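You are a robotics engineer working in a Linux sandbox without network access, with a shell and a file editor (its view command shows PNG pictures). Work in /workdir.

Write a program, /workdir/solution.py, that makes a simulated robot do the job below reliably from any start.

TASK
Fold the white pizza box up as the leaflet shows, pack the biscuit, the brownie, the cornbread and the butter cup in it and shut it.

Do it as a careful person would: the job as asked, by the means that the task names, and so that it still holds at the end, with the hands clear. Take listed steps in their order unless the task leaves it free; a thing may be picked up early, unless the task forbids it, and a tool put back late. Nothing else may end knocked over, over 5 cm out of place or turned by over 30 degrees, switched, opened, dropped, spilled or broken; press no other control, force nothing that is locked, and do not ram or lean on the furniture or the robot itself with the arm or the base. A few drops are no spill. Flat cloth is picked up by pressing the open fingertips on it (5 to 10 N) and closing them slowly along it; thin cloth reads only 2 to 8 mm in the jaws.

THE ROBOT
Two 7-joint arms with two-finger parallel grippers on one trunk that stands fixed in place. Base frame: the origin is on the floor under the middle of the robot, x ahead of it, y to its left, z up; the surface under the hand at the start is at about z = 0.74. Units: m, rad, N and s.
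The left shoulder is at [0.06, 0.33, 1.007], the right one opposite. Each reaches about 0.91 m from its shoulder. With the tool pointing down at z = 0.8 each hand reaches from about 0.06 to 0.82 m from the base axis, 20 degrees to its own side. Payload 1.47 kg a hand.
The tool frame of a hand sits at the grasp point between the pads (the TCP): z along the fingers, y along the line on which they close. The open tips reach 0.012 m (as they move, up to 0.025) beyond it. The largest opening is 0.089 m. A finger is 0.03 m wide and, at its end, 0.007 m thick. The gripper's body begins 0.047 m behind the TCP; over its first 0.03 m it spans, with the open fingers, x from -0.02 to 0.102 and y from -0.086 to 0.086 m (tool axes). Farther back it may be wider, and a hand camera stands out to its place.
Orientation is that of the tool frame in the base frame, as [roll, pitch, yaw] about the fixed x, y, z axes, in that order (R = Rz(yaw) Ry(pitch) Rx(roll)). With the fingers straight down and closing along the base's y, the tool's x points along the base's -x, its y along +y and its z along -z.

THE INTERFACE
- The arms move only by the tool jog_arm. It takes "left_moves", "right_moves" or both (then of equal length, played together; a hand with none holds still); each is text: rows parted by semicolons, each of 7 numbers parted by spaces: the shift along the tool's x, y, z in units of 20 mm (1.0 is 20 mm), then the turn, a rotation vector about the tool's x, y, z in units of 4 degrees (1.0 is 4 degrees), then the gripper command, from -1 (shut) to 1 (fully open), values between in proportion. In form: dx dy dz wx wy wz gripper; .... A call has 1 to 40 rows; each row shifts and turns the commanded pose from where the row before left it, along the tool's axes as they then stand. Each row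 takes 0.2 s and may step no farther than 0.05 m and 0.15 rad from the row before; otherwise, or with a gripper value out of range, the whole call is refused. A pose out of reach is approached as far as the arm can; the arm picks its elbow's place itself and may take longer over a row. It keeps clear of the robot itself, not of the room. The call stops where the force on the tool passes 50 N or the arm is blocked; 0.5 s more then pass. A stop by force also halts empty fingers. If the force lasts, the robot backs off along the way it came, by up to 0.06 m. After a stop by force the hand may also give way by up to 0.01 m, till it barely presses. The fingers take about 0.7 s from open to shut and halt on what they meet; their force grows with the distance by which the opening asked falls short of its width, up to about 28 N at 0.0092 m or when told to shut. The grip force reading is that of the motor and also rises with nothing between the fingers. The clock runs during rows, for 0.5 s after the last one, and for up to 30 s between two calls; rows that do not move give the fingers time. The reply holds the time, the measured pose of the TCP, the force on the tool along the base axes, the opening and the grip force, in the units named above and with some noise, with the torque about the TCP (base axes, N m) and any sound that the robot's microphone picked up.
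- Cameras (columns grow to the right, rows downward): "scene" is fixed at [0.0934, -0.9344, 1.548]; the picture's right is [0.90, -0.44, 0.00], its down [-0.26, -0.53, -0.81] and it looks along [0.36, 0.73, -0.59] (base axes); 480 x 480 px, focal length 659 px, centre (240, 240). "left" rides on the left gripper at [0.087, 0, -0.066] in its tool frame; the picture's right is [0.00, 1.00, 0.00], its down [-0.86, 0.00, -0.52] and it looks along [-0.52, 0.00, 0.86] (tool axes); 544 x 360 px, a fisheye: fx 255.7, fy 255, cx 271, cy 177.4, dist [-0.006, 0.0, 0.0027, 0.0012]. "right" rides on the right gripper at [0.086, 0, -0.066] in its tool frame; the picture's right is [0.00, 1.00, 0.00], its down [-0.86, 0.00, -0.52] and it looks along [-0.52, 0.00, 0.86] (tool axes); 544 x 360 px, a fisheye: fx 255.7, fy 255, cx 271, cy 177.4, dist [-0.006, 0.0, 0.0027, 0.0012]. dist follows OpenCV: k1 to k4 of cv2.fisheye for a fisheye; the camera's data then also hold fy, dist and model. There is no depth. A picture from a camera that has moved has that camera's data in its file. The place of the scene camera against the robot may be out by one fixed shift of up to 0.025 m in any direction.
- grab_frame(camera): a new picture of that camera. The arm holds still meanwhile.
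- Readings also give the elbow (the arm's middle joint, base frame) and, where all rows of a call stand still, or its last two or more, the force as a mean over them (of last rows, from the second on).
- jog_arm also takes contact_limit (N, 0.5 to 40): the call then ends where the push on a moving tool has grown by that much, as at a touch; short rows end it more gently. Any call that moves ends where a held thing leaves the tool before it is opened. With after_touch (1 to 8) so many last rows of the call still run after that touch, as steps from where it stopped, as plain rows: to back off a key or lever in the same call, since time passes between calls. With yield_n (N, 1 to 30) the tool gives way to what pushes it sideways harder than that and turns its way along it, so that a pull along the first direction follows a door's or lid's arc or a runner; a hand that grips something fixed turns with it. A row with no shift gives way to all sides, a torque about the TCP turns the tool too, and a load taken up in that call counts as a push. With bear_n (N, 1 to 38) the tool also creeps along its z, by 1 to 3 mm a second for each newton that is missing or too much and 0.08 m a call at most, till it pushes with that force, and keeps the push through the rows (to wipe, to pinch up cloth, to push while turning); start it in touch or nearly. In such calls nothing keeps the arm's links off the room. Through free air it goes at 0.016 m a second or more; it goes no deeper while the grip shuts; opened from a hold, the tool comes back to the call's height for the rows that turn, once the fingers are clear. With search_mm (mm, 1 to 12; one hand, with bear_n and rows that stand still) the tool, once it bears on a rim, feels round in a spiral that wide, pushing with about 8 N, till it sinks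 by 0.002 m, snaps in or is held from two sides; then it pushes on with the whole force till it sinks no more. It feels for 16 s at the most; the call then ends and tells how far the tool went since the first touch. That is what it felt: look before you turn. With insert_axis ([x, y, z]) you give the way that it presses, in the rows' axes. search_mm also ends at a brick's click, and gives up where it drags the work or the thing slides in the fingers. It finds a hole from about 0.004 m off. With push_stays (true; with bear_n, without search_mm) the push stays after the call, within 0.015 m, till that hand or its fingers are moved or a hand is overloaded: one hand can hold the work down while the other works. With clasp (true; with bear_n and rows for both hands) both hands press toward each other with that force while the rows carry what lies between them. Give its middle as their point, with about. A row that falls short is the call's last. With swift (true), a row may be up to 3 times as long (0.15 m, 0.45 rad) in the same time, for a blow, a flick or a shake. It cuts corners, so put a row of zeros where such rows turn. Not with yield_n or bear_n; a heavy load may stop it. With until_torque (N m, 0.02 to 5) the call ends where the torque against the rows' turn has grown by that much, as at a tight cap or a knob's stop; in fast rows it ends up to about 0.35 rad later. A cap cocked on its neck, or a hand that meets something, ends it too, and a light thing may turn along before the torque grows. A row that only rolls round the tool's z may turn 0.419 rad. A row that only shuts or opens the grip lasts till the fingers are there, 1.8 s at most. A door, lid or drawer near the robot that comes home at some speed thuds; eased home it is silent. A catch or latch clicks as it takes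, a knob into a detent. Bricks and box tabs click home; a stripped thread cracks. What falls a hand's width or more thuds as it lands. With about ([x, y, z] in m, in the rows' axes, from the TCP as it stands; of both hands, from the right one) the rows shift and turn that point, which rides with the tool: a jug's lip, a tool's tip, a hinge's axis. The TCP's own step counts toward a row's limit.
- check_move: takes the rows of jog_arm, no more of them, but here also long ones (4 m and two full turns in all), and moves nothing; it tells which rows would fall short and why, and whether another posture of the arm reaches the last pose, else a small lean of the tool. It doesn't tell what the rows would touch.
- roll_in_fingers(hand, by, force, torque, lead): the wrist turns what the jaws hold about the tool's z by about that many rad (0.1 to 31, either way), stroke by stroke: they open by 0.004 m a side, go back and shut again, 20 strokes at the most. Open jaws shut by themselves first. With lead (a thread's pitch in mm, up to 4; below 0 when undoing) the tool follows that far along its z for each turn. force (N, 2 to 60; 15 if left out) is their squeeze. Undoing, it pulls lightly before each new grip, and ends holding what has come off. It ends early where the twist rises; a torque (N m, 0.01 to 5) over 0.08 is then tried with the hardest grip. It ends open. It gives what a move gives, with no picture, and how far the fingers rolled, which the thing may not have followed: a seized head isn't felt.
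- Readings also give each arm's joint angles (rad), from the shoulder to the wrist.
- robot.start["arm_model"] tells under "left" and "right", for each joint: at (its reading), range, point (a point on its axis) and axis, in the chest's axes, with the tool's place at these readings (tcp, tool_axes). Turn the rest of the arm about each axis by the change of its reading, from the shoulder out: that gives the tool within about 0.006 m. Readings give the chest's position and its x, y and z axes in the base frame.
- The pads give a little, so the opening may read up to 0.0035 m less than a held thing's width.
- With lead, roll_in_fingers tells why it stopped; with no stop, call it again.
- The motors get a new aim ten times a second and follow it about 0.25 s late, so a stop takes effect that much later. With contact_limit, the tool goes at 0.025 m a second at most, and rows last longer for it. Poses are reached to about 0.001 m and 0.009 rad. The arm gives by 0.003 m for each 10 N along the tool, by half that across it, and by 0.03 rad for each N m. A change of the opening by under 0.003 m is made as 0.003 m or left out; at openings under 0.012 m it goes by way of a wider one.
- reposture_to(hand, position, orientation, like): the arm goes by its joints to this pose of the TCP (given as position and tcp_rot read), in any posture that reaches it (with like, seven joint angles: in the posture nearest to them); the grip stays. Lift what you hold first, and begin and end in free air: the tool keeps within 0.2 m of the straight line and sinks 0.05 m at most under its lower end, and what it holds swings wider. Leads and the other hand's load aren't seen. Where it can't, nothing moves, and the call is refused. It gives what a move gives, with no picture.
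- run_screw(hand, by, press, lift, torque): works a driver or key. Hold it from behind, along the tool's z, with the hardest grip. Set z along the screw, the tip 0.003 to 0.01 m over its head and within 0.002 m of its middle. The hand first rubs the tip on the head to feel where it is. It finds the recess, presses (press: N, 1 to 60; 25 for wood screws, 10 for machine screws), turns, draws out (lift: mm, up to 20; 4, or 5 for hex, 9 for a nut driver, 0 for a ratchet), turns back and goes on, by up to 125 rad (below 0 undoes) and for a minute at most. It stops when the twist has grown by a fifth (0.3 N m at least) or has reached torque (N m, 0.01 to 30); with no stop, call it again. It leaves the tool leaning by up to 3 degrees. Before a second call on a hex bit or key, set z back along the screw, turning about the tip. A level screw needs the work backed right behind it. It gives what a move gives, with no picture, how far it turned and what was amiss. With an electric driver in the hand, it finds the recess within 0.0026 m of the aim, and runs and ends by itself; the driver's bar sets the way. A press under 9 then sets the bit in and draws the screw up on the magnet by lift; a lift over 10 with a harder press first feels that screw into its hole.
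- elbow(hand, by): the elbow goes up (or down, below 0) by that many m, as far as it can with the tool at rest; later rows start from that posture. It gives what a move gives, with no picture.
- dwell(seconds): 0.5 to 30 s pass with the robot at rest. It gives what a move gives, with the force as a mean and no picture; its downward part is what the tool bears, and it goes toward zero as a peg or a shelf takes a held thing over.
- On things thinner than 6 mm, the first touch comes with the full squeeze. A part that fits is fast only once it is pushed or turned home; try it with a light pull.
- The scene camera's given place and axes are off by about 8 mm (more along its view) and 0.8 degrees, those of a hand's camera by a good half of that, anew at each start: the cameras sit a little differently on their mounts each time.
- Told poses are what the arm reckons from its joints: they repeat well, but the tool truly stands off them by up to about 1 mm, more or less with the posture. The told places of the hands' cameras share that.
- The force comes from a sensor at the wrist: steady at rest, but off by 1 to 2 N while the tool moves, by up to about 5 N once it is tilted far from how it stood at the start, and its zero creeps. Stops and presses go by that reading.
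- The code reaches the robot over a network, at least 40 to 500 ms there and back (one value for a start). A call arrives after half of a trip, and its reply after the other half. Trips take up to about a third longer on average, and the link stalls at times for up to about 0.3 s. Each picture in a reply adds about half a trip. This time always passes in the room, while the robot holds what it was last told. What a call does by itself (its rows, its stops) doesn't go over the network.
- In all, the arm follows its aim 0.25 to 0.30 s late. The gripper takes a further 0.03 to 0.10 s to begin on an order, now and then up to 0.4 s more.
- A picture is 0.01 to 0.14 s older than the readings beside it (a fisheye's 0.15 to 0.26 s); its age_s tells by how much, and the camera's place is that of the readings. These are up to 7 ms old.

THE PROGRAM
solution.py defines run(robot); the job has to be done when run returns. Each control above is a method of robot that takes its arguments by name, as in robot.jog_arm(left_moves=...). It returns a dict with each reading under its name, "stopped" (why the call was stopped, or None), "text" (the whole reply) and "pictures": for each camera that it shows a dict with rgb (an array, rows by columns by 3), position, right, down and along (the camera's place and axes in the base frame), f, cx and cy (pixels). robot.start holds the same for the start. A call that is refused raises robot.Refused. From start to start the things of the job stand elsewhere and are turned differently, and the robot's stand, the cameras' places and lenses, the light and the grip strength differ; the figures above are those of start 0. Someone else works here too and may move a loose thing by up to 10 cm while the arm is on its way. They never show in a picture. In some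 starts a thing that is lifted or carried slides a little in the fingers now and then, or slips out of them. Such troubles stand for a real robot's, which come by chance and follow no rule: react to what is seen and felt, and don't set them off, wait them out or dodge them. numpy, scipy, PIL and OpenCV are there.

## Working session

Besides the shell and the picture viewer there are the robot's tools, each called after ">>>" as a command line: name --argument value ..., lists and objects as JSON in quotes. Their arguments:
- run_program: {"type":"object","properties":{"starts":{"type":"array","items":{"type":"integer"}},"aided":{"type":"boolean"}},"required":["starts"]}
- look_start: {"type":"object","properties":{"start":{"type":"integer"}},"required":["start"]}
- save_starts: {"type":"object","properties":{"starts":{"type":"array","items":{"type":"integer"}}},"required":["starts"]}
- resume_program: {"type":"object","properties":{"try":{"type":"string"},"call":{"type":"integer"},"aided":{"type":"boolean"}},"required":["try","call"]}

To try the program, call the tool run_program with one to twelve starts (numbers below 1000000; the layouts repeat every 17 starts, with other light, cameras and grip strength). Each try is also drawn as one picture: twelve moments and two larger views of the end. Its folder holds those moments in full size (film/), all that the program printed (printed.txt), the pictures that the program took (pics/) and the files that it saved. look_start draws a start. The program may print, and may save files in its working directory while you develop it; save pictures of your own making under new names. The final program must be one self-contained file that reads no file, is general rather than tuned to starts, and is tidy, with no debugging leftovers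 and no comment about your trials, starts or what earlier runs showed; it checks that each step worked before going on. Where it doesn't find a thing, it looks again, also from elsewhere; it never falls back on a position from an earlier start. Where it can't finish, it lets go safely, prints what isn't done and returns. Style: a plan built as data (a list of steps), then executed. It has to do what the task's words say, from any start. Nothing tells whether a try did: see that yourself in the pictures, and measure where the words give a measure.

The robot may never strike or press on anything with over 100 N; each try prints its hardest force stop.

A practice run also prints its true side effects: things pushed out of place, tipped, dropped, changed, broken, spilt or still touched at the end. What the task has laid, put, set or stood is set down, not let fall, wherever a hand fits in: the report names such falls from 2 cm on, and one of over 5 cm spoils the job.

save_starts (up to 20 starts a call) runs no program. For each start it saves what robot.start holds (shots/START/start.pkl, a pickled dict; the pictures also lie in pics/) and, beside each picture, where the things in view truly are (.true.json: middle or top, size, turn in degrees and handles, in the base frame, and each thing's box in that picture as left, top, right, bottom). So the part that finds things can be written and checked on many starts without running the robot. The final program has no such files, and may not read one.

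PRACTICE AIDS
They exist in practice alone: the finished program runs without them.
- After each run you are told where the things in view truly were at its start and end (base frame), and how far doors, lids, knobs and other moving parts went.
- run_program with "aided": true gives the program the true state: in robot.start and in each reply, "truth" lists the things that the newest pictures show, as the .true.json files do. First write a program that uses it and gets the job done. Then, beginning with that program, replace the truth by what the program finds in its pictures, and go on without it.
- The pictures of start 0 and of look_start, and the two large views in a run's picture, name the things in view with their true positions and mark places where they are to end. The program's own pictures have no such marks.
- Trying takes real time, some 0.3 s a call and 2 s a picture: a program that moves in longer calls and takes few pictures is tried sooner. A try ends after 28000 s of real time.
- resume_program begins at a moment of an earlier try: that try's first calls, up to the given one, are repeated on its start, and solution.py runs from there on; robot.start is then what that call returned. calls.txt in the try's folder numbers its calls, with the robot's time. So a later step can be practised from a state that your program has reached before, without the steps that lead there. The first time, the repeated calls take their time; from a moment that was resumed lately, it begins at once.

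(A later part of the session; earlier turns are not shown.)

```bash
cd /workdir && cat src/e_tray.py
```

```text
# ----------------------------------------------------------------------------------- looking round

SURVEY_SPOTS = {"right": [(50, -110, 210, 10), (0, -230, 190, -80), (-90, -110, 60, -80), (90, -150, 70, 15),
                          (-60, -170, 90, 90)],
                "left": [(-50, 170, 190, 70), (-90, 130, 55, 75), (-120, 110, 55, -10), (-40, 170, 80, -100)]}
OVERVIEW = {"left": Pose(point(-40, 190, 175), down(70, 22, 80), 0), "right": Pose(point(0, -200, 175), down(-70, 22, -80), 0)}


def park(arm):
    arm.release()
    if np.linalg.norm(arm.pose.tip - arm.parked.tip) > 30:
        arm.travel(arm.parked, 200)


def look_over(rig, arm, *loose):
    """Take this hand off the box and up to where it sees all of it."""
    arm.release()
    arm.travel(arm.within_reach(OVERVIEW[arm.name]), 100)
    rig.locate(arm, loose=loose)


def check_fold(rig, arm, name, least):
    look_over(rig, arm, name)
    if rig.box.folds[name] < least:
        raise Failed(f"the crease is bent by only {rig.box.folds[name]:.0f} degrees")


def search_table(rig, foods):
    """Look for these foods from one place after another, till each has been seen."""
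    missing = list(foods)
    for shift in (-60, 290), (-180, 260), (30, 330), (-80, 120), (-60, 420), (-200, 100), (40, 180):
        spot = point(*np.minimum(rig.first_place[:2] + shift, (620, 420)), TABLE + 190)
        rig.left.travel(rig.upright(spot, 75), 190)
        view = rig.left.look()
        for food in missing:
            rig.foods[food.name] = find_food(view, food, rig.first_place + 150 * Y, 520)
        missing = [food for food in missing if rig.foods[food.name] is None]
        if not missing:
            return
    raise Failed(f"the {missing[0].name} is not to be seen")


def survey(rig):
    """Find the blank, learn from it how the cameras sit, and find the leaflet and the foods."""
    box, left, right = rig.box, rig.left, rig.right
    for spot in None, (520, -250), (500, 0), (620, -120):
        if spot:
            right.unwind(rig.upright(point(*spot, TABLE + 280), 0))
        mounts = left.mount, right.mount = np.zeros((2, 7))
        views = [left.look(), right.look()]
        box.search_flat(views, (550, -130, 0), (220, 300, 60))
        count, expected = box.fit(views, mounts)
        if count > max(0.6 * expected, 150):
            break
    else:
        raise Failed("the blank is not to be seen")
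    middle = point(np.clip(box.place[0], 490, 600), box.place[1], TABLE)
    for arm in rig.arms:
        arm.move(Pose(arm.pose.tip, opening=0))
        arm.unwind(arm.parked)
    for arm in right, left:
        for *spot, azimuth in SURVEY_SPOTS[arm.name]:
            arm.travel(rig.upright(middle + spot, azimuth), spot[2])
            views.append(arm.look())
        if arm is right:
            park(arm)
    count, expected = box.fit(views, mounts)
    LOG(rig, views, box.place, {}, count / expected, count)
    if count < 0.6 * expected:
        raise Failed("the views of the blank do not agree")
    leaflet = find_leaflet(views, box.place)
    if leaflet is None:
        raise Failed("the leaflet is not to be seen")
    rig.first_place = box.place
    rig.fixtures = np.vstack([placed(LEAFLET, leaflet), find_clutter(views[2], box.place)])
    search_table(rig, FOODS)
    on_table = np.array([box.place, *rig.foods.values()]) * [1, 1, 0]
    rig.free_spots = lattice(on_table.min(0), on_table.max(0), 30) + TABLE * Z


def crowding(obstacles, points, place, gap):
    """By how much these points of the box's frame come nearer to an obstacle than the gap."""
    distances = obstacles.query(placed(points, place), distance_upper_bound=gap)[0]
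    return gap - distances.min(-1, initial=gap)


def hand_at(pose):
    return pose.tip + hand_points(pose.opening) @ pose.turn.T


# -------------------------------------------------------------------------------- folding the tray

SIDE_PRESS = {NEAR: [Pose(point(40, -22, 0), down(-10, 30, -toward), 0) for toward in range(90, 141, 10)],
              FAR: [Pose(point(-30, 20, 0), down(10, 30, toward), 0) for toward in range(90, 141, 10)]}
FLOOR_PRESS = [Pose(point(0, -28, 0), down(-10, 25, -100), 0)]
SIDE_PINCH = Pose(point(-HALF_WIDTH, -35, 14), down(90, 20, -90), 45)
FRONT_SPOTS = -50, 50, 0


class Lift(NamedTuple):
    """How two fingertips raise the free edge of a flat panel.

    Both push the edge toward its crease. One rolls up and takes the edge along by friction, then
    the other, still on the table, takes it over on its flank and carries it up the arc.
    """
    crease: np.ndarray
    inward: np.ndarray
    azimuth: float
    length: float
    opening: float
    push: float
    support: tuple
    top: float

    def edge(self, angle):
        return self.crease + self.length * (sin(angle) * Z - cos(angle) * self.inward)

    def pose(self, angle, finger, swivel, roll=0, flank=0, lean=0, push=0):
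        across = np.cross(Z, self.inward)
        aside = finger * (self.opening / 2 + 3) * across
        turn = rot(across, -lean) @ rot(Z, swivel) @ rot(self.inward, roll)
        force = push * self.push * self.inward + np.interp(angle, *self.support) * Z
        tip = self.edge(angle) + aside - turn @ (15 * self.inward + aside + flank * Z)
        return Pose(tip, turn @ down(self.azimuth), self.opening, force if push else None)

    @property
    def start(self):
        return self.pose(0, 1, -5).moved(-7 * self.inward)

    def way(self, lean):
        first = np.degrees(6 / self.length)
        roll = np.degrees(5.4 / (self.opening + 6))
        way = [self.pose(first * k, 1, -5, roll * k, push=1) for k in (1 / 3, 2 / 3, 1)]
        way.append(self.pose(first, 1, 0, roll, push=1))
        for angle in np.linspace(first, self.top, 13):
            way.append(self.pose(angle, -1, np.interp(angle / first, (2, 3), (5, 0)),
                                 np.interp(angle / first, (1, 2), (roll, 0)), 5.4,
                                 min(lean, (angle - first) * self.length / 39),
                                 np.interp(angle, (first, 15, 25, 45), (1, 1.25, 1.25, 0.8))))
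        return way


def side_lift(side):
    return Lift(point(side * HALF_WIDTH, 5 - 25 * side, 0), -side * X, 0, WALL, 40, 9,
                ((0, 8, 15, 45), (-1.5, 1.5, 2.5, 1.5)), 45)


def front_lift(u):
    return Lift(point(u, HALF_DEPTH, 0), -Y, -90, 102 if u else 98.5, 20, 8.5,
                ((0, 5, 15, 45), (-1.5, 0.5, 1.5, 1)), 70)


def lift_edge(rig, arm, lift, lean):
    arm.travel(lift.start.moved(32 * Z), 90)
    arm.ease_to(lift.start.moved(5 * Z))
    table = max(arm.tip[2], -0.7) if arm.touches(lift.start.moved(-4 * Z), 2.5, 2.5) else 0.5
    offset = table * Z
    arm.move(lift.start.moved(offset + 0.5 * Z), lift.pose(0, 1, -5).moved(offset), step=3.5)
    for share in 0.6, 1, 1:
        arm.move(*[lift.pose(0, 1, -5, push=share).moved(offset)] * 3, step=3.5, swing=2.5)
        missing = share * lift.push + arm.force @ lift.inward
        SAY("push", arm)
        offset = offset + np.clip(missing / 2.2, -3, 2.5) * lift.inward
    way = [pose.moved(offset) for pose in lift.way(lean)]
    for part in way[:3], way[3:5], way[5:8], way[8:11], way[11:]:
        arm.move(*part, step=3.5, swing=2.5)
        SAY("walk", arm)
    if -arm.force @ lift.inward < 0.8:
        raise Failed("the edge slipped off the fingers")


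def side_pose(side, angle, lean, push=0):
    """The fingertips' leading corner on the outside of a side wall that stands at this angle."""
    lift = side_lift(side)
    along = sin(angle) * Z - cos(angle) * lift.inward
    outward = -sin(angle) * lift.inward - cos(angle) * Z
    turn = rot(np.cross(Z, lift.inward), -lean)
    touch = 47.5 * along - 5 * turn @ Z if angle < 90 - lean else 41 * along
    tip = lift.crease + HALF_CARD * (Z + outward) + touch - 15.3 * turn @ lift.inward
    opening = np.interp(angle, (45, 90), (lift.opening, 0)) if push else 0
    return Pose(tip, turn @ down(0), opening, -push * outward)


def hold_down(rig, holder, poses):
    """One hand presses on the floor; the other looks where the box lies before and after."""
    other = rig.left if holder is rig.right else rig.right
    if holder.pressing is not poses:
        look_over(rig, other)
        holder.press(poses, 90)
        rig.locate(other)


def fold_side(rig, side):
    """One hand holds the floor down; the other raises the wall and bends it well past upright."""
    arm, holder = rig.arms[::-side]
    lift = side_lift(side)
    hold_down(rig, holder, SIDE_PRESS[side])
    lean = np.clip((700 - arm.bearing(lift.start.tip)[0]) / 5, 0, 15) if side == FAR else 15
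    lift_edge(rig, arm, lift, lean)
    arm.move(*[side_pose(side, angle, lean, 3) for angle in np.linspace(55, 140, 10)])
    rig.box.folds["side", side] = 77
    rig.wait(6)
    SAY("peak", arm)
    arm.move(*[side_pose(side, angle, lean) for angle in (120, 100, 80, 62)])
    check_fold(rig, arm, ("side", side), 62)


def shift_box(rig, work):
    """Slide the box by its near wall to where the hands have reach and room for the coming work."""
    box, right = rig.box, rig.right
    places = grid(box.place + 20 * Y, (70, 60, 21), (10, 10, 3))
    places = places[(abs(places - rig.first_place - 20 * Y) <= (68, 65, 28)).all(1)]
    obstacles = rig.obstacles()
    edges = box_rims(box.folds)[0, RIM_IS_CUT][::3]
    effort = np.linalg.norm((places - box.place) * (1, 1, 4), axis=1)
    cost = 0.05 * effort + (effort > 1) + 3 * crowding(obstacles, edges, places, 14)
    for name, poses in work:
        costs = []
        for pose in poses:
            points = hand_at(pose)
            costs.append(getattr(rig, name).strain(pose, places)
                         + 3 * crowding(obstacles, points[points[:, 2] < 115], places, 16))
        cost += np.min(costs, 0)
    goal = places[cost.argmin()]
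    SAY(f"shift {goal - box.place} cost {cost.min():.0f} was {cost[effort.argmin()]:.0f}")
    if effort[cost.argmin()] < 1:
        return
    hold_near_side(rig)
    grip = right.pose
    box.place = goal
    right.move(grip, step=6, swing=1.5)
    SAY("shifted", right)
    right.release()


def hold_near_side(rig):
    if rig.right.pinching == "near side":
        return
    rig.right.release()
    look_over(rig, rig.left)
    rig.right.travel(SIDE_PINCH.moved(point(-7, 0, 50)), 80)
    rig.right.ease_to(SIDE_PINCH.moved(point(-7, 0, 3)))
    rig.right.move(SIDE_PINCH._replace(opening=24), step=4)
    rig.right.pinch("near side")
    rig.box.folds["side", NEAR] = 85


def ear_pose(arm, side, end, angle, gap=0):
    """The shut fingers against the outside of an ear that stands at this angle."""
    turn = down(60 * end)
    outward = side * cos(angle) * X + end * sin(angle) * Y
    along = end * cos(angle) * Y - side * sin(angle) * X
    thickness = np.max([(15, 6.3, 0), (8, 12.5, 0)] @ abs(outward @ turn))
    tip = point(side * HALF_WIDTH, end * 93, 10) + 38 * along + (HALF_CARD + thickness + gap) * outward
    distance, bearing = arm.bearing(tip)
    return Pose(tip, down(60 * end, max(0, distance - 680) / 4.2, bearing + 180), 0)


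def fold_ear(rig, side, end, peak):
    arm, holder = rig.arms[::end]
    hold_down(rig, holder, FLOOR_PRESS if end == FRONT else SIDE_PRESS[FAR])
    start = ear_pose(arm, side, end, 0, 24)
    arm.travel(start.moved(50 * Z), 75)
    arm.ease_to(start)
    arm.move(*[ear_pose(arm, side, end, angle) for angle in np.linspace(0, peak, 12)], step=14)
    rig.box.folds["ear", side, end] = 0.55 * peak
    rig.wait(2)
    SAY("ear", arm)
    way = [ear_pose(arm, side, end, angle) for angle in np.linspace(peak - 20, 40, 5)]
    arm.move(*way)
    check_fold(rig, arm, ("ear", side, end), 0.42 * peak)


def raise_front(rig):
    left, obstacles = rig.left, rig.obstacles()
    hold_down(rig, rig.right, FLOOR_PRESS)

    def cost(u):
        start = front_lift(u).start
        return left.strain(start, rig.box.place) + crowding(obstacles, hand_at(start), rig.box.place, 12)

    u = min(FRONT_SPOTS, key=cost)
    lift_edge(rig, left, front_lift(u), 15)
    left.move(*[Pose(point(u, HALF_DEPTH + 97 * cos(angle) + 14, 97 * sin(angle) - 14), down(-90, 15, 100))
                for angle in (75, 85, 93)])
    rig.box.folds["front"] = 47
    rig.wait(5)
    SAY("up", left)
    left.move(left.pose.moved(75 * Y))
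    check_fold(rig, left, "front", 33)


ROLL_U = 10


def roll_pose(v, z, lean, opening=0, push=0, ease=0):
    """The left hand over the front wall with its inner finger here; ease leans it to the near side."""
    turn = rot(X, -lean)
    tip = point(ROLL_U, v, z) + turn @ point(0, opening / 2, 15 * sin(ease))
    return Pose(tip, turn @ down(0, ease, 180), opening, -push * Z)


def roll_front(rig):
    """Bend the front wall's upper half over the ears and down, and squeeze it against them."""
    left = rig.left
    hold_near_side(rig)
    ease = min(range(0, 17, 4), key=lambda e: left.strain(roll_pose(53, 16, 0, 44, 0, e), rig.box.place))

    def poses(*rows):
        return [roll_pose(*row, ease=ease) for row in rows]

    rig.locate(left)
    left.travel(*poses((190, 100, 15)), 110)
    left.move(*poses((190, 52, 15), (165, 55, 15), (145, 66, 15), (120, 78, 15), (97, 84, 15),
                     (82, 78, 20, 0, 3), (70, 68, 22, 0, 4), (64, 58, 22, 0, 5)), step=10)
    left.move(*poses((64, 50, 15, 0, 5)), step=4)
    rig.wait(3)
    SAY(f"level ease {ease}", left)
    left.move(*poses((66, 62, 20), (73, 72, 20)), step=6)
    left.move(*poses(*[(73, 72, 20, opening) for opening in (14, 24, 34, 44)]))
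    left.move(*poses((67, 66, 25, 44, 2), (62, 56, 25, 44, 3), (59, 44, 22, 44, 5), (56, 34, 18, 44, 5)),
              step=3)
    SAY("b", left)
    if left.force[2] > 18:
        raise Failed("the inner wall jams on an ear")
    left.move(*poses((54, 24, 8, 44, 3), (53, 16, 0, 44, 3), (53, 7, 0, 44)), step=5)
    SAY("down", left)
    left.move(*poses((72, 6, 0, 26)))
    left.move(*poses((93, 4.5, 0)) * 5)
    left.pinching, width = "front wall", left.width
    SAY(f"shut {width:.1f}", left)
    rig.box.folds.update({"front": 90, "ledge": 85, "inner": 95, ("side", FAR): 88,
                          ("ear", NEAR, FRONT): 90, ("ear", FAR, FRONT): 90})
    left.release()
    if width > 13:
        raise Failed("the inner wall did not come down")


def seat_tabs(rig):
    """Press on the rolled wall till its tabs click into the floor."""
    left = rig.left
    hold_near_side(rig)
    distance, bearing = left.bearing(point(ROLL_U, 91, 0))
    lean = max(0, distance - 685) / 4.3
    top = Pose(point(ROLL_U, 91, 52 + 15 * sin(lean)), down(0, lean, 180), 0)
    left.travel(top.moved(14 * Z), 66)
    if not left.touches(top.moved(-7 * Z), 4, 4):
        raise Failed("the front wall is not under the fingers")
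    left.move(Pose(left.tip, push=-20 * Z), step=2)
    SAY("seat", left)
    left.move(top.moved(18 * Z))
```

```bash
cd /workdir && cat src/f_lid.py; cat dev/devrun.py
```

```text
# --------------------------------------------------------------------------------- folding the lid

def lid_frame(back, lid):
    """A point on the lid's crease, and axes across the lid, out of its inside and along it."""
    return point(0, -HALF_DEPTH - WALL * cos(back), HALF_CARD + WALL * sin(back)), rot(X, 90 - back - lid)


def wing_pose(side, back, lid, twist=0, along=150, opening=0):
    """The jaws round a wing of the lid, the fingers lying along its crease."""
    crease, axes = lid_frame(back, lid)
    turn = axes @ rot(Z, side * twist)
    tip = crease + axes @ point(side * LID_HALF_WIDTH, 0, along) + turn @ (24 * side * X)
    return Pose(tip, turn @ down(0, 20 if side == NEAR else 0, 180), opening)


def hook_pose(angle, radius, opening):
    """The lower finger under the near wing, while lid and back wall lie in one plane at this angle."""
    turn = rot(X, 50)
    tip = point(-111, -HALF_DEPTH - radius * cos(angle), radius * sin(angle)) + turn @ Y * opening / 2
    return Pose(tip, turn @ down(0, 20, 180), opening)


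def flap_pose(back, lid, bend=0, along=12, opening=0):
    """The jaws round the lid's flap."""
    crease, axes = lid_frame(back, lid)
    turn = axes @ rot(X, -bend)
    tip = crease + axes @ point(-20, 0, LID_LENGTH) + turn @ Z * along
    return Pose(tip, turn @ down(0, 10, 180), opening)


def hold_front(rig, u, lean):
    left = rig.left
    if left.pinching:
        return
    look_over(rig, left)
    lean = max(lean, (left.bearing(point(u, 93, 0))[0] - 685) / 3.5)
    grip = Pose(point(u, 93, 17), down(0, lean, 180), 36)
    left.travel(grip.moved(45 * Z), 90)
    left.ease_to(grip)
    left.pinch("front wall", 12)


def view_lid(rig):
    """Measure how the back wall and the lid stand."""
    rig.right.release()
    rig.right.travel(rig.right.within_reach(Pose(point(30, -200, 290), down(-20), 0)), 290)
    rig.locate(rig.right, loose=["back"])
    return rig.box.folds["back"], rig.box.folds["lid"]


def raise_lid(rig):
    """Tip the tray so that the lid leaves the table, take the near wing and lead the lid upright."""
    left, right = rig.left, rig.right
    right.release()
    right.travel(Pose(point(-40, -250, 130), down(0), 80), 130)
    hold_front(rig, 0, 0)
    level, pivot, tilt = left.pose, 98 * Y, rot(X, -12)
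    left.move(Pose(pivot + tilt @ (level.tip - pivot), tilt @ level.turn), swing=2.5)
    right.travel(hook_pose(9, 232, 80), 150)
    right.move(hook_pose(11, 192, 80), step=10)
    SAY("under", right)
    left.move(level, swing=2.5)
    right.move(*[hook_pose(*row) for row in
                 ((22, 195, 70), (33, 196, 45), (41, 197, 24), (42, 197, 14), (40, 197, 14))], step=12)
    rig.box.folds.update(back=35, lid=0)
    right.pinch("near wing")
    SAY("pinched", right)
    right.move(*[wing_pose(NEAR, back, 8) for back in (40, 50, 60, 70, 82, 92)], step=15, swing=4)
    rig.wait(6)
    SAY("led", right)
    right.move(*[wing_pose(NEAR, back, 2) for back in (85, 75, 66, 58)])


def fold_wing(rig, side):
    right = rig.right
    if side == NEAR and right.pinching:
        back, lid = 58, 0
    else:
        back, lid = view_lid(rig)
        hold_front(rig, 0, 0)
        right.travel(wing_pose(side, back, lid, 0, 205, 50), 290)
        right.ease_to(wing_pose(side, back, lid, 0, 150, 50))
        right.pinch("wing")
    right.move(*[wing_pose(side, back, lid, twist) for twist in np.linspace(0, 100, 9)])
    rig.box.folds["wing", side] = 57
    rig.wait(5)
    SAY(f"twisted {right.width:.1f}", right)
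    right.move(wing_pose(side, back, lid, 80), wing_pose(side, back, lid, 59))
    right.release()


def fold_flap(rig):
    right = rig.right
    back, lid = view_lid(rig)
    hold_front(rig, 0, 0)
    right.travel(flap_pose(back, lid, 0, 60, 50), 290)
    right.ease_to(flap_pose(back, lid, 0, 12, 50))
    right.pinch("flap")
    right.move(*[flap_pose(back, lid, bend) for bend in np.linspace(0, 100, 9)], swing=5)
    rig.box.folds["flap"] = 57
    rig.wait(5)
    SAY(f"bent {right.width:.1f}", right)
    right.move(flap_pose(back, lid, 80), flap_pose(back, lid, 58))
    view_lid(rig)


# ----------------------------------------------------------------------------------------- packing

SLOTS = [point(u, v, 2.8) for v in (-41, 36) for u in (39, -39)]


def food_pose(spot, azimuth, lean, opening=None):
    """The fingers either side of a food that stands on this spot."""
    turn, low = down(azimuth, lean, azimuth + 180), lean / 3
    return Pose(spot + (4 + (15 - low) * sin(lean)) * Z + low * turn[:, 0], turn, opening)


def plan_carry(rig, food, spots, spot_costs):
    """The easiest way to bring the food to one of the spots: cost, arm, pick pose, put pose."""
    place, obstacles = rig.box.place, rig.obstacles(without=food, box=True)
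    x, y, yaw = rig.foods[food.name]
    source = local(point(x, y, TABLE + 2.8 * is_inside(rig, food, 90)), place)

    def cost(arm, pose, room):
        roll = wrap(heading(pose.turn[:, 0]) - arm.bearing(pose.tip)[1])
        strain = max(arm.strain(pose, place), arm.strain(pose.moved(68 * Z), place))
        points = hand_at(pose._replace(opening=food.opening + room))
        return (10 * strain + abs(roll) / 30 + 10 * max(abs(roll) - 135, 0)
                + crowding(obstacles, points, place, 14) ** 2)

    fits = [(spot, azimuth, extra + 2 * crowding(obstacles, spot + food.top @ rot(Z, -azimuth), place, 13) ** 2)
            for spot, extra in zip(spots, spot_costs) for azimuth in range(-135, 180, 15)]
    fits = sorted(fits, key=lambda fit: fit[2])[:70]
    plans = []
    for arm in rig.arms:
        for lean in 0, 10, 20, 30, 38, 45:
            picks = [food_pose(source, yaw - place[2] + turn, lean) for turn in range(0, 360, food.period)]
            pick_cost, pick = min(((cost(arm, pose, 22), pose) for pose in picks), key=first)
            puts = [(food_pose(spot, azimuth, lean), extra) for spot, azimuth, extra in fits]
            put_cost, put = min(((cost(arm, pose, 9) + extra, pose) for pose, extra in puts), key=first)
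            plans.append((pick_cost + put_cost + lean / 2, arm, pick, put))
    return min(plans, key=first)


def is_inside(rig, food, half_width):
    points = local(placed(food.top, rig.foods[food.name]), rig.box.place)
    return abs(points[:, :2] - (0, -2)).max() < half_width


def choose_carry(rig, food):
    """Straight into the tray if one hand can do that, else to a spot where the right one can go on."""
    plan = plan_carry(rig, food, SLOTS, (0, 0, 8, 8))
    if plan[0] < 110:
        return plan
    spots = local(rig.free_spots, rig.box.place)
    spots = spots[abs(spots).max(1) > 130]
    relay = plan_carry(rig, food, spots, [max(rig.right.bearing(spot)[0] - 660, 0) for spot in spots])
    return relay if rig.right.bearing(relay[2].tip)[0] > 690 else plan


def spot_food(rig, arm, food):
    """Look where the food is now, and tell whether that is where it was thought to be."""
    before = rig.foods[food.name]
    rig.foods[food.name] = place = find_food(arm.look(), food, before, 160)
    FOODLOG(rig, food)
    if place is None:
        park(rig.right)
        search_table(rig, [food])
        return False
    turned = abs(wrap(place[2] - before[2], food.period))
    return np.linalg.norm(place[:2] - before[:2]) < 4 and turned < 8


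def grip_gently(arm, food, pose):
    """Close in small steps till the pads just bear; the jaws need a run-up of 3 mm for each."""
    for opening in food.opening - 0.45 * np.arange(7):
        arm.move(*[pose._replace(opening=opening + 5)] * 3)
        arm.move(*[pose._replace(opening=opening)] * 4)
        if arm.reading("grasp_force") >= food.grip:
            arm.load = food, pose
            SAY(f"grip {opening:.1f} {arm.width:.1f} {arm.reading('grasp_force')}", arm)
            return
    arm.move(pose._replace(opening=food.opening + 15))
    raise Failed(f"the {food.name} is not between the fingers")


def pack(rig, food):
    rig.left.release()
    for _ in range(8):
        cost, arm, pick, put = choose_carry(rig, food)
        SAY(f"carry {arm.name} cost {cost:.0f} {pick.tip} {put.tip} lean {np.degrees(np.arccos(-0.99999*pick.turn[2, 2])):.0f}")
        park(rig.right if arm is rig.left else rig.left)
        opened = pick._replace(opening=food.opening + 22)
        arm.travel(opened.moved(55 * Z), 90 if arm is rig.left else 130)
        if not spot_food(rig, arm, food):
            continue
        if is_inside(rig, food, 80) and min(np.linalg.norm((pick.tip - SLOTS)[:, :2], axis=1)) < 12:
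            return
        arm.move(opened.moved(28 * Z), step=10)
        if not spot_food(rig, arm, food):
            continue
        if arm.touches(opened, 3, 2.5):
            raise Failed(f"the fingers did not pass the {food.name}")
        grip_gently(arm, food, pick)
        arm.set_down(put)
        arm.move(arm.pose._replace(tip=put.tip + 70 * Z))
        x, y, _ = placed(put.tip, rig.box.place)[0]
        rig.foods[food.name] = point(x, y, heading(rig.axes @ put.turn[:, 0]))
        spot_food(rig, arm, food)
        if is_inside(rig, food, 80):
            return
    raise Failed(f"the {food.name} is not in the tray")


# ---------------------------------------------------------------------------------------- shutting

def closing_frame(slope):
    return lid_frame(min(slope, 89), max(slope - 89, 0))


def corner_pose(slope, along, lean, u=115, swivel=0, gap=0):
    """The open right hand behind the lid: one finger on its outside, the other at the far wing."""
    crease, axes = closing_frame(slope)
    turn = axes @ rot(Z, swivel) @ rot(X, slope - 90 + lean) @ down(90)
    touch = crease + axes @ point(u - 85 * cos(swivel), -HALF_CARD - gap, along)
    return Pose(touch + turn @ point(-15, 42.5, 0), turn, 85)


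def near_wing_pose(slope, u, depth):
    """The shut left fingers against the near wing, so far out from the lid's inside."""
    crease, axes = closing_frame(slope)
    turn = rot(X, -30) @ down(0, 20, 180)
    return Pose(crease + axes @ point(-u, depth, 135) - 15 * turn[:, 0], turn, 0)


def tuck_pose(slope, along, gap=0):
    """The open left hand with one finger on the lid and the other in front of its flap."""
    crease, axes = lid_frame(90, slope - 90)
    turn = axes @ rot(X, 62) @ down(0, 15, 180)
    touch = crease + axes @ point(0, -HALF_CARD - gap, along - 50 * cos(28))
    return Pose(touch + turn @ point(15, -25, 0), turn, 50)


def lower_lid(rig):
    """Push the lid over, squeeze its wings from both sides and lead them in between the walls."""
    left, right = rig.left, rig.right
    look_over(rig, left)
    slope = sum(view_lid(rig))
    hold_front(rig, -55, 20)
    rig.locate(*rig.arms)
    right.travel(corner_pose(slope, 215, 45, gap=28), 290)
    right.move(corner_pose(slope, 160, 45, gap=28))
    way = ((50, 160, 45), (65, 155, 45), (80, 145, 40), (95, 135, 35), (108, 135, 25),
           (120, 135, 20, 112, 14), (128, 135, 15, 110, 28))
    right.move(*[corner_pose(*row) for row in way if row[0] > slope], step=15, swing=5)
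    rig.wait(3)
    SAY("over", right)
    left.release()
    left.move(Pose(point(-125, 103, 88), opening=0), near_wing_pose(128, 125, 26), near_wing_pose(128, 108, 19))
    for k in 0.25, 0.5, 0.75, 1:
        rig.move_both([near_wing_pose(128, 108 - 28 * k, 19 + 4 * k)], [corner_pose(128, 135, 15, 110 - 34 * k, 28)], 3)
    SAY("in", left, right)
    for slope in 133, 138, 143, 150:
        rig.move_both([near_wing_pose(slope, 80, 23)], [corner_pose(slope, 135, 12, 76, 28)], 4)
        SAY(f"slope {slope}", right)
        if right.force[2] > 9:
            raise Failed("a wing stands on a side wall")
    rig.move_both([near_wing_pose(160, 100, 26)], [corner_pose(160, 135, 12, 100, 15)], 6)
    rig.wait(3)
    right.move(corner_pose(160, 135, 12, 100, 15, 15), step=4)
    rig.box.folds.update({"back": 88, "lid": 70, ("wing", NEAR): 88, ("wing", FAR): 88})


def shut_lid(rig):
    """Back the box with the right hand; the left tucks the flap in and presses the lid home."""
    left, right = rig.left, rig.right
    turn = down(90, 25, -90)
    backing = Pose(point(0, -98, 32) - 15 * turn[:, 0], turn, 70)
    right.move(right.pose.moved(point(15, -20, 45)), backing.moved(point(0, -27, 88)))
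    left.move(left.pose.moved(point(-15, 0, 70)))
    rig.locate(*rig.arms)
    right.move(backing.moved(-27 * Y), backing)
    left.move(tuck_pose(158, 220, 45), tuck_pose(158, 220, 3))
    left.move(*[tuck_pose(160, along) for along in (205, 195, 185, 172)], step=4)
    SAY("tucked", left, right)
    left.move(*[tuck_pose(slope, 172) for slope in (164, 167, 169, 171)], step=4)
    SAY("down", left, right)
    left.move(tuck_pose(171, 190, 3), tuck_pose(171, 190, 25), Pose(point(0, 65, 95), down(0, 15, 180), 0))
    left.move(Pose(point(0, 65, 53)), step=4)
    rig.wait(5)
    SAY("pressed", left, right)
    left.move(Pose(point(0, 65, 70)), Pose(point(-60, 160, 160)))
    right.move(backing.moved(-27 * Y), backing.moved(point(0, -50, 170)))
    rig.box.folds.update(back=88, lid=92, flap=88)
    rig.locate(*rig.arms)


def clear_hands(rig):
    for arm in rig.arms:
        park(arm)


# ---------------------------------------------------------------------------------------- the plan

TRAY_WORK = [
    ("right", [side_lift(FAR).start]),
    ("right", [side_lift(FAR).start.moved(90 * Z)]),
    ("right", [Pose(point(-130, -131, 10), down(-60), 0)]),
    ("left", SIDE_PRESS[FAR]),
    ("left", [front_lift(u).start for u in FRONT_SPOTS]),
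    ("left", [roll_pose(53, 16, 0, 44, ease=8)]),
]
LID_WORK = [
    ("right", [hook_pose(9, 232, 80)]),
    ("right", [wing_pose(NEAR, 58, 0)]),
    ("right", [wing_pose(FAR, 35, 0, 0, 205, 50)]),
    ("left", [Pose(point(0, 93, 77), down(0, 8, 180), 36)]),
]


class Step(NamedTuple):
    title: str
    action: Callable
    arguments: tuple = ()


PLAN = [
    Step("find the blank, the leaflet and the foods", survey),
    Step("fold the near side up", fold_side, (NEAR,)),
    Step("bring the blank within reach", shift_box, (TRAY_WORK,)),
    Step("fold the far side up", fold_side, (FAR,)),
    Step("turn the far back ear in", fold_ear, (FAR, BACK, 162)),
    Step("turn the near back ear in", fold_ear, (NEAR, BACK, 162)),
    Step("turn the far front ear in", fold_ear, (FAR, FRONT, 115)),
    Step("turn the near front ear in", fold_ear, (NEAR, FRONT, 115)),
    Step("raise the front wall", raise_front),
    Step("roll the front wall over the ears", roll_front),
    Step("seat its tabs", seat_tabs),
    Step("bring the lid within reach", shift_box, (LID_WORK,)),
    Step("raise the back wall and the lid", raise_lid),
    Step("fold the near wing in", fold_wing, (NEAR,)),
    Step("fold the far wing in", fold_wing, (FAR,)),
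    Step("fold the flap in", fold_flap),
    *[Step(f"pack the {food.name}", pack, (food,)) for food in FOODS],
    Step("lower the lid with its wings inside", lower_lid),
    Step("tuck the flap in and press the lid shut", shut_lid),
    Step("take the hands away", clear_hands),
]


import pickle, traceback
np.set_printoptions(precision=1, suppress=True, linewidth=200)
DBG=[]; _L=open('log.txt','w'); _T={}; _seen={}; _rec=[]; _rig=[]
def P(*a): print(*a,file=_L,flush=True)
NM={('side',-1):('right side','ns'),('side',1):('left side','fs'),('ear',-1,1):('right front ear','nfe'),('ear',1,1):('left front ear','ffe'),('ear',-1,-1):('right back ear','nbe'),('ear',1,-1):('left back ear','fbe'),'front':('front wall','fw'),'ledge':('wall top','wt'),'inner':('inner wall','iw'),'back':('back wall','bw'),'lid':('lid','lid'),('wing',-1):('right lid wing','nw'),('wing',1):('left lid wing','fwg'),'flap':('lid flap','fl')}
class Spy:
    def __init__(s,r): s.r=r; s.start=dict(r.start); s.Refused=r.Refused; s.n=0; s.note(r.start)
    def note(s,o):
        if o.get('truth'):
            if o.get('time',0)-_T.get('t',-9)>1.5: _T.clear()
            _T.update({t['name'].replace('white pizza box ',''):t for t in o['truth']}); _T['t']=o.get('time',0)
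    def __getattr__(s,k):
        def f(**kw):
            o=getattr(s.r,k)(**kw); s.n+=1; s.note(o)
            if k!='grab_frame':
                ex=[l[:170] for l in o['text'].split('\n') if l and not l.startswith(('left_','right_','chest','time','left joints','right joints','stops so far')) and 'by as much as was asked' not in l]
                ex=[re.sub(r'stopped in row (\d+) .*left the tool.*',r'LT\1',l) for l in ex]
                if ex and k!='dwell': P('   !!',*ex)
            return o
        return f
def truth_place():
    t=_T.get('white pizza box')
    if t: return np.array([t['centre'][0]*1000,t['centre'][1]*1000,wrap(t['yaw']-180)])
def err(rig):
    t=truth_place()
    return '' if t is None else 'e%s'%np.r_[local(point(*t[:2],TABLE),rig.box.place)[:2],t[2]-rig.box.place[2]]
def SAY(tag,*arms):
    rig=_rig[0]; ch={v:_T[k]['now'] for k,v in NM.values() if k in _T and abs(_T[k]['now']-_seen.get(v,0))>1.5}; _seen.update(ch)
    P(re.sub(r'\[ +','[',re.sub(' +',' ',' '.join([tag,*['%s%s F%s'%(a.name[0].upper(),a.tip,a.force) for a in arms],err(rig),*['%s=%.0f'%x for x in ch.items()]]))))
def LOG(rig,views,place,folds,score,count):
    _rec.append(dict(hands=[v.hands for v in views],pics=[v.picture for v in views],mounts=[v.mount.copy() for v in views],place=place,folds=folds,truth=dict(_T),got=rig.box.place,step=_rig[1]))
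    off=['%s~%.0f'%(NM[k][1],a) for k,a in rig.box.folds.items() if NM[k][0] in _T and abs(a-_T[NM[k][0]]['now'])>5]
    SAY(' loc %.2f %d '%(score,count)+' '.join(off))
def FOODLOG(rig,food):
    t=_T.get(food.name); p=rig.foods[food.name]
    P('  food',None if p is None else p if t is None else np.r_[p[:2]-np.array(t['centre'][:2])*1000,wrap(p[2]-t['yaw'],food.period)],'%.1f'%DBG[0][0] if DBG else '',t and (local(np.array(t['centre'])*1000,rig.box.place),t['tilt']))
_cf=check_fold
def check_fold(rig,arm,name,least):
    a=rig.box.folds[name]
    try: _cf(rig,arm,name,least)
    except Failed as e:
        if not SOFT: raise
        P('SOFT',e); rig.box.folds[name]=a
SOFT=True
def state(rig):
    return dict(place=rig.box.place,folds=dict(rig.box.folds),rig={k:getattr(rig,k) for k in('first_place','fixtures','free_spots')},foods=dict(rig.foods),
        arms=[dict(mount=a.mount.copy(),opening=a.opening,pinching=a.pinching,pressing=a.pressing and tuple(a.pressing[0])) for a in rig.arms],model=rig.readings['arm_model'])
def run(robot):
    spy=Spy(robot); st=None; i0=0; states={}
    if 'left_position' not in spy.start: spy.start.update(robot.dwell(seconds=.5))
    if spy.start['time']>1:
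        import base64,zlib
        S=pickle.loads(zlib.decompress(base64.b64decode(RESUME))); i0,st=min(S,key=lambda x:abs(x[1]['time']-spy.start['time'])); spy.start['arm_model']=st['model']; spy.n=st['call']
    rig=Rig(spy); _rig[:]=[rig,0]
    if st:
        rig.box.place,rig.box.folds,rig.foods=st['place'],st['folds'],st['foods']; vars(rig).update(st['rig'])
        for a,d in zip(rig.arms,st['arms']):
            vars(a).update(d)
            if a.pressing: a.pressing=min([*SIDE_PRESS.values(),FLOOR_PRESS],key=lambda p:np.abs(p[0].tip-d['pressing'][0]).sum())
    try:
        for i,step in list(enumerate(PLAN))[i0:LAST]:
            _rig[1]=i; states[i]=dict(state(rig),time=rig.readings['time'],call=spy.n)
            P('#%d %s call %d t=%.0f'%(i,step.title,spy.n,rig.readings['time']))
            if 'attempt' in globals():
                if not attempt(rig,step): raise Failed('gave up')
            else: step.action(rig,*step.arguments)
        SAY('END')
    except Exception as e:
        P('EXC',repr(e)[:300],[(f.name,f.lineno) for f in traceback.extract_tb(e.__traceback__)][1:]); SAY('at',*rig.arms); P([np.degrees(a.reading('joint angles')).round() for a in rig.arms])
    if type(robot).__name__!='Fake':
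        for c in('scene','left','right'): spy.grab_frame(camera=c)
        SAY('last'); pickle.dump(_rec,open('rec.pkl','wb')); pickle.dump(states,open('states.pkl','wb'))
```

```bash
cd /workdir && cat src/c2_things.py; cat dev/off.py dev/fake2.py dev/show.py; cat tmp/v1.py tmp/v4.py; ls runs | tail -20; nproc
```

```text
class Food(NamedTuple):
    name: str
    top: np.ndarray     # the outline of its top face; the jaws close along its y
    period: int         # it may be gripped again after a turn by this much
    tint: tuple         # how much redder and yellower than the table its middle is
    edge_tint: tuple    # the weights of these two that make its edge stand out
    opening: float      # the opening at which the pads begin to bear on it
    grip: float         # the force that is enough to carry it


def oblong(length, width, z):
    return lattice((-length / 2, -width / 2, z), (length / 2, width / 2, z), 10)


BISCUIT = Food("biscuit", circle(26, 20), 15, (0.42, 0.83), (0, 1), 53.2, 1.0)
BROWNIE = Food("brownie", oblong(57, 41, 22), 180, (0.32, 0.16), (3.6, -2.2), 39.0, 1.0)
CORNBREAD = Food("cornbread", oblong(51, 51, 24), 90, (0.40, 0.85), (0, 1), 50.4, 1.5)
BUTTER_CUP = Food("butter cup", circle(24, 21), 15, (0.07, 0.15), (0, 1), 47.0, 0.8)
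FOODS = BISCUIT, BROWNIE, CORNBREAD, BUTTER_CUP
LEAFLET = lattice((0, -210, 0), (0, 210, 265), 15) @ np.array([X, Y, (0.73, 0, 1)])


def ground_point(view, pixel, height):
    """Roughly where the ray through this pixel comes down to this height over the table."""
    offset = (pixel - [view.picture["cx"], view.picture["cy"]]) / view.picture["f"]
    angle = np.linalg.norm(offset)
    ray = view.axes @ [*offset * np.sinc(angle / np.pi), np.cos(angle)]
    return view.eye + ray * (TABLE + height - view.eye[2]) / min(ray[2], -0.01)


def fit_food(view, food, contour, guess):
    """The place at which the food would show this contour, and by how many mm the two differ."""
    directions = circle(1, 0)[:, :2].T
    extents = (contour @ directions).max(0)
    scale = np.linalg.norm(guess - view.eye) / view.picture["f"]

    def misses(values):
        place, side_seen, blur = values[:3], values[3], values[4]
        shape = np.vstack([food.top, food.top * [1, 1, 1 - side_seen]])
        return ((view.project(placed(shape, place)) @ directions).max(0) + blur - extents) * scale

    bounds = [-np.inf] * 3 + [0, -1.2], [np.inf] * 3 + [0.1 if food is BUTTER_CUP else 1, 0.8]
    best = min((least_squares(misses, [*guess[:2], yaw, 0.05, 0], bounds=bounds, ftol=1e-3,
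                              x_scale=[1, 1, 3, 0.1, 1])
                for yaw in range(0, food.period, 45)), key=lambda fit: fit.cost)
    return np.sqrt(np.mean(best.fun ** 2)), best.x[:3]


def find_food(view, food, around, radius):
    """The food's place, if the view shows it within the radius round a point."""
    found = []
    for level in 0.22, 0.35, 0.48, 0.62:
        mask = (view.tints @ food.edge_tint > level).astype(np.uint8)
        for contour in cv2.findContours(mask, cv2.RETR_LIST, cv2.CHAIN_APPROX_NONE)[0]:
            if not 30 < len(contour) < 900 or cv2.contourArea(contour, oriented=True) > 0:
                continue
            contour = contour[:, 0]
            middle = (contour.min(0) + contour.max(0)) / 2
            guess = ground_point(view, middle, 18)
            inner, outer = (view.tint_at(middle + k * (contour - middle)) for k in (0.5, 1.4))
            if (np.linalg.norm(guess[:2] - around[:2]) < radius
                    and (abs(np.median(inner, 0) - food.tint) < (0.2, 0.33)).all()
                    and np.percentile(outer[:, 1], 30) < 0.19):
                found.append(fit_food(view, food, contour, guess))
    miss, place = min(found, key=first, default=(np.inf, None))
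    DBG[:] = sorted(found, key=first)
    return place if miss < 1.6 else None


def find_leaflet(views, box_place):
    """The place of the middle of the leaflet's foot, if these views show it beyond the box."""
    foot, sides = LEAFLET[:, 2] == 0, (abs(LEAFLET[:, 1]) == 210) & (LEAFLET[:, 2] < 170)
    points, off = LEAFLET[foot ^ sides], np.where(foot[:, None], -X, np.sign(LEAFLET) * Y)[foot ^ sides]
    place, reach = (box_place[0] + 300, box_place[1], 0), (160, 260, 28)
    for step, gap in ((12, 14, 3.5), 12), ((3, 4, 1), 6):
        edges = [(view, points - gap * off, points + gap * off) for view in views]
        (place, score), reach = search(edges, grid(place, reach, step)), (15, 20, 4)
    DBG[:] = [score / len(points)]
    return place if score > 0.6 * len(points) else None


def find_clutter(view, box_place):
    """Points over whatever coloured things stand beyond the lid's end of the blank."""
    points = placed(lattice((-300, -560, 12), (250, -340, 12), 12), (*box_place[:2], 0))
    pixels = view.project(points)
    points = points[np.isfinite(view.light_at(pixels)) & (view.tint_at(pixels)[:, 1] > 0.5)]
    return np.vstack([points + height * Z for height in (-10, 10, 30, 45)])


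import pickle,time,json,glob,sys
DBG=[]
exec(''.join(open('/workdir/src/'+f).read() for f in('a_head.py','b_box.py','c_see.py','c2_things.py')))
np.set_printoptions(precision=1,suppress=True,linewidth=200)
exec([l for l in open('/workdir/dev/devrun.py') if l.startswith('NM=')][0])
def load(r): return pickle.load(open(f'/workdir/runs/{r}/rec.pkl','rb'))
def tplace(T):
    t=T.get('white pizza box')
    if not t: return
    yaw=wrap(t['yaw']-180); A=[wrap(heading(T[k]['axis'])-yaw,90) for k in('right side','left side','front wall','back wall') if k in T and 'axis' in T[k]]
    return np.array([t['centre'][0]*1000,t['centre'][1]*1000,yaw+(np.mean(A) if A else 0)])
def tfolds(T,f): return {k:T[v[0]]['now'] if v[0] in T else f.get(k,0) for k,v in NM.items() if k in f or v[0] in T and abs(T[v[0]]['now'])>3}
def draw(view,place,folds,sc=2,col=(0,0,255),im=None):
    if im is None: im=cv2.resize(np.asarray(view.picture['rgb'],np.uint8)[...,::-1],None,fx=sc,fy=sc,interpolation=cv2.INTER_CUBIC)
    eye=local(view.eye,place); p=box_edges(folds,eye)[0,on_outline(folds,eye)]
    for q in view.project(placed(p,place)):
        if abs(q).max()<2000: cv2.circle(im,tuple(int(x) for x in((q+.5)*sc-.5)*16),16,col,-1,cv2.LINE_AA,4)
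    return im
def sheet(ims,cols=2):
    ims=[cv2.rotate(i,cv2.ROTATE_180) for i in ims]
    while len(ims)%cols: ims.append(ims[0]*0)
    cv2.imwrite('/workdir/tmp/a.png',np.vstack([np.hstack(ims[k:k+cols]) for k in range(0,len(ims),cols)]))
def guess_hand(p):
    A=np.column_stack([p[n] for n in('right','down','along')]); C=Rotation.from_matrix(np.array([[0,1,0],[-.857,0,-.515],[-.515,0,.857]]).T).as_matrix(); R=A@C.T
    return (1000*np.array(p['position'])+R@[-86.5,0,66+24.5],R,0)
def views_of(r,M=None):
    H=r.get('hands'); two=len(r['pics'])==2
    return [View(p,m,H[k] if H else [guess_hand(q) for q in(r['pics'] if two else [p])]) for k,(p,m) in enumerate(zip(r['pics'],M or r['mounts']))]
def draw(view,place,folds,sc=2,col=(0,0,255),im=None):
    if im is None: im=cv2.resize(np.asarray(view.picture['rgb'],np.uint8)[...,::-1],None,fx=sc,fy=sc,interpolation=cv2.INTER_CUBIC)
    B=Box(); B.place,B.folds=place,folds; p=box_rims(folds)[0,B.edges_in(view)[0]]
    for q in view.project(placed(p,place)): cv2.circle(im,tuple(int(x) for x in((q+.5)*sc-.5)*16),10,col,-1,cv2.LINE_AA,4)
    return im
"""kinematic stand-in for the whole program"""
import sys; sys.argv,args=sys.argv[:1],sys.argv[1:]
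src=open('/workdir/dev/fake.py').read().split("if __name__")[0].replace("('send','go','fly','still')","('call','play','move','travel','touches','ease_to','stay','f','run','attempt','unwind')").replace('"posture" not in tag','1')
exec(src)
from scipy.spatial import cKDTree
code=open('/workdir/solution.py').read()
import re
code=re.sub(r'raise Failed\((?!f"\{control|\'gave)','Failed(',code).replace('if arm.reading("grasp_force") >= food.grip','if 1').replace('missing / 2.2','0')
tot={}
for n in eval(args[0]):
    S={}; exec(compile(code,'sol','exec'),S); f=Fake(n); b=LAY[n]['white pizza box']; tr=np.array([b['centre'][0]*1000,b['centre'][1]*1000,S['wrap'](b['yaw']-180)])
    def sw(s,*a): s.place=tr; return 1
    S['Box'].search_flat=sw; S['Box'].fit=lambda *a,**k:(999,999); S['Rig'].locate=lambda *a,**k:None; S['Arm'].lost_load=lambda s:False
    V=[S['View'](f.start['pictures'][h],np.zeros(7),[]) for h in('left','right')]; fl=S['find_leaflet']; fc=S['find_clutter']
    S['find_leaflet']=lambda v,p:fl(V,p); S['find_clutter']=lambda v,p:fc(V[1],p)
    S['find_food']=lambda v,fd,around,r:around if r<200 else np.array([*np.array(LAY[n][fd.name]['centre'][:2])*1000,LAY[n][fd.name]['yaw']])
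    S['FOODLOG']=lambda *a:0; S['run'](f); log=open('log.txt').read().split('\n')
    print(n,*[re.sub(r' e\[.*','',l)[6:] for l in log if l.startswith('shift ')],'|',*['%s%s/%s'%(l.split()[1][0],l.split()[3],l.split('lean ')[1].split()[0]) for l in log if l.startswith('carry')],*[l for l in log if l.startswith('EXC')],flush=True)
    for k,r in f.rep.items(): tot.setdefault(k.split('>')[0],[]).append((n,*r))
print('time %.0f'%f.t)
for k,v in tot.items():
    v=np.array(v); i=[v[:,1].argmin(),v[:,2].argmax(),v[:,3].argmax(),v[:,4].argmax()]; bad=[v[i[0],1]<8,v[i[1],2]>1,v[i[2],3]>634,v[i[3],4]>140]
    if any(bad): print(k,{w for (a,m),w in WHO.items() if a.split(">")[0]==k and m==v[i[0],0]} if bad[0] else '',*['%s %.0f(#%d)'%(t,v[j,c+1],v[j,0]) for c,(t,j,x) in enumerate(zip(('clear','ikerr','wrist','q7'),i,bad)) if x])
import sys,glob,cv2,numpy as np,os
run=sorted(glob.glob('/workdir/runs/*'))[-1] if len(sys.argv)<2 or sys.argv[1]=='-' else sorted(glob.glob('/workdir/runs/%s'%(sys.argv[1] if '_' in sys.argv[1] else sys.argv[1]+'_*')))[0]
fs=[f for f in sorted(glob.glob(run+'/pics/*.png')) if not os.path.basename(f).startswith('000')]
if len(sys.argv)>2: fs=eval('fs[%s]'%sys.argv[2]) if ':' in sys.argv[2] else [fs[int(i)] for i in sys.argv[2].split(',')]
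cols=int(sys.argv[3]) if len(sys.argv)>3 else 3
sc=float(sys.argv[4]) if len(sys.argv)>4 else 1
ims=[]
for f in fs:
    i=cv2.imread(f)
    if 'scene' in f: i=cv2.resize(i[120:420,30:483],(544,360),interpolation=cv2.INTER_CUBIC)
    else: i=cv2.rotate(i,cv2.ROTATE_180)
    i=cv2.resize(i,None,fx=sc,fy=sc,interpolation=cv2.INTER_CUBIC)
    cv2.putText(i,os.path.basename(f)[:-4],(4,14),0,0.5,(0,0,255),1); ims.append(i)
while len(ims)%cols: ims.append(ims[0]*0)
cv2.imwrite('/workdir/tmp/a.png',np.vstack([np.hstack(ims[k:k+cols]) for k in range(0,len(ims),cols)])); print(run,len(fs))
exec(open('/workdir/dev/off.py').read())
ims=[]
for a in sys.argv[3:]:
    run,i,k=a.split(':'); r=load(run)[int(i)]; k=int(k); v=views_of(r)[k]; tp=tplace(r['truth'])
    ims.append(draw(v,r['got'] if tp is None else tp,tfolds(r['truth'],r['folds']),float(sys.argv[2])))
sheet(ims,int(sys.argv[1]))
exec(open('/workdir/dev/off.py').read())
for run in('050_start1','050_start4','050_start11','050_start12'):
    R=load(run); r=R[0]; M=[np.zeros(7),np.zeros(7)]; who=[0,1,1,1,1,1,1,0,0,0,0]
    V=views_of(r,[M[k] for k in who]); B=Box(); tp=tplace(r['truth']); B.search_flat(V[:2],(550,-130,0),(220,300,60)); n0=B.fit(V[:2],M); t0=time.time(); n=B.fit(V,M); print(run,n0,n,B.place-tp,*M,find_leaflet(V,B.place),'%.1f %.1f'%(DBG[0],time.time()-t0))
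    for r in R[1:]:
        V=views_of(r,M); V={1:V[:1],2:V,3:V[1:],4:V[1:],5:V[1:]}.get(r['step'],V[:1]); tp=tplace(r['truth']); tf=tfolds(r['truth'],r['folds']); out=[]
        for d in((3,-3,1),(-3,3,-1)):
            B.place=tp+d; B.folds={k:a+d[0] for k,a in tf.items()}; t0=time.time(); B.search(V,(8,8,2.5)); n=B.fit(V); out+=[n,B.place-tp,np.array([B.folds[k]-tf[k] for k in tf]).round()]
        print(' ',r['step'],*out,'%.1f'%(time.time()-t0))
046_start6
047_start20
047_start23
047_start3
048_start2
048_start4
049_start0
049_start2
049_start8
050_start1
050_start11
050_start12
050_start4
051_start1
051_start11
051_start12
051_start2
052_start1
052_start11
052_start2
2
```

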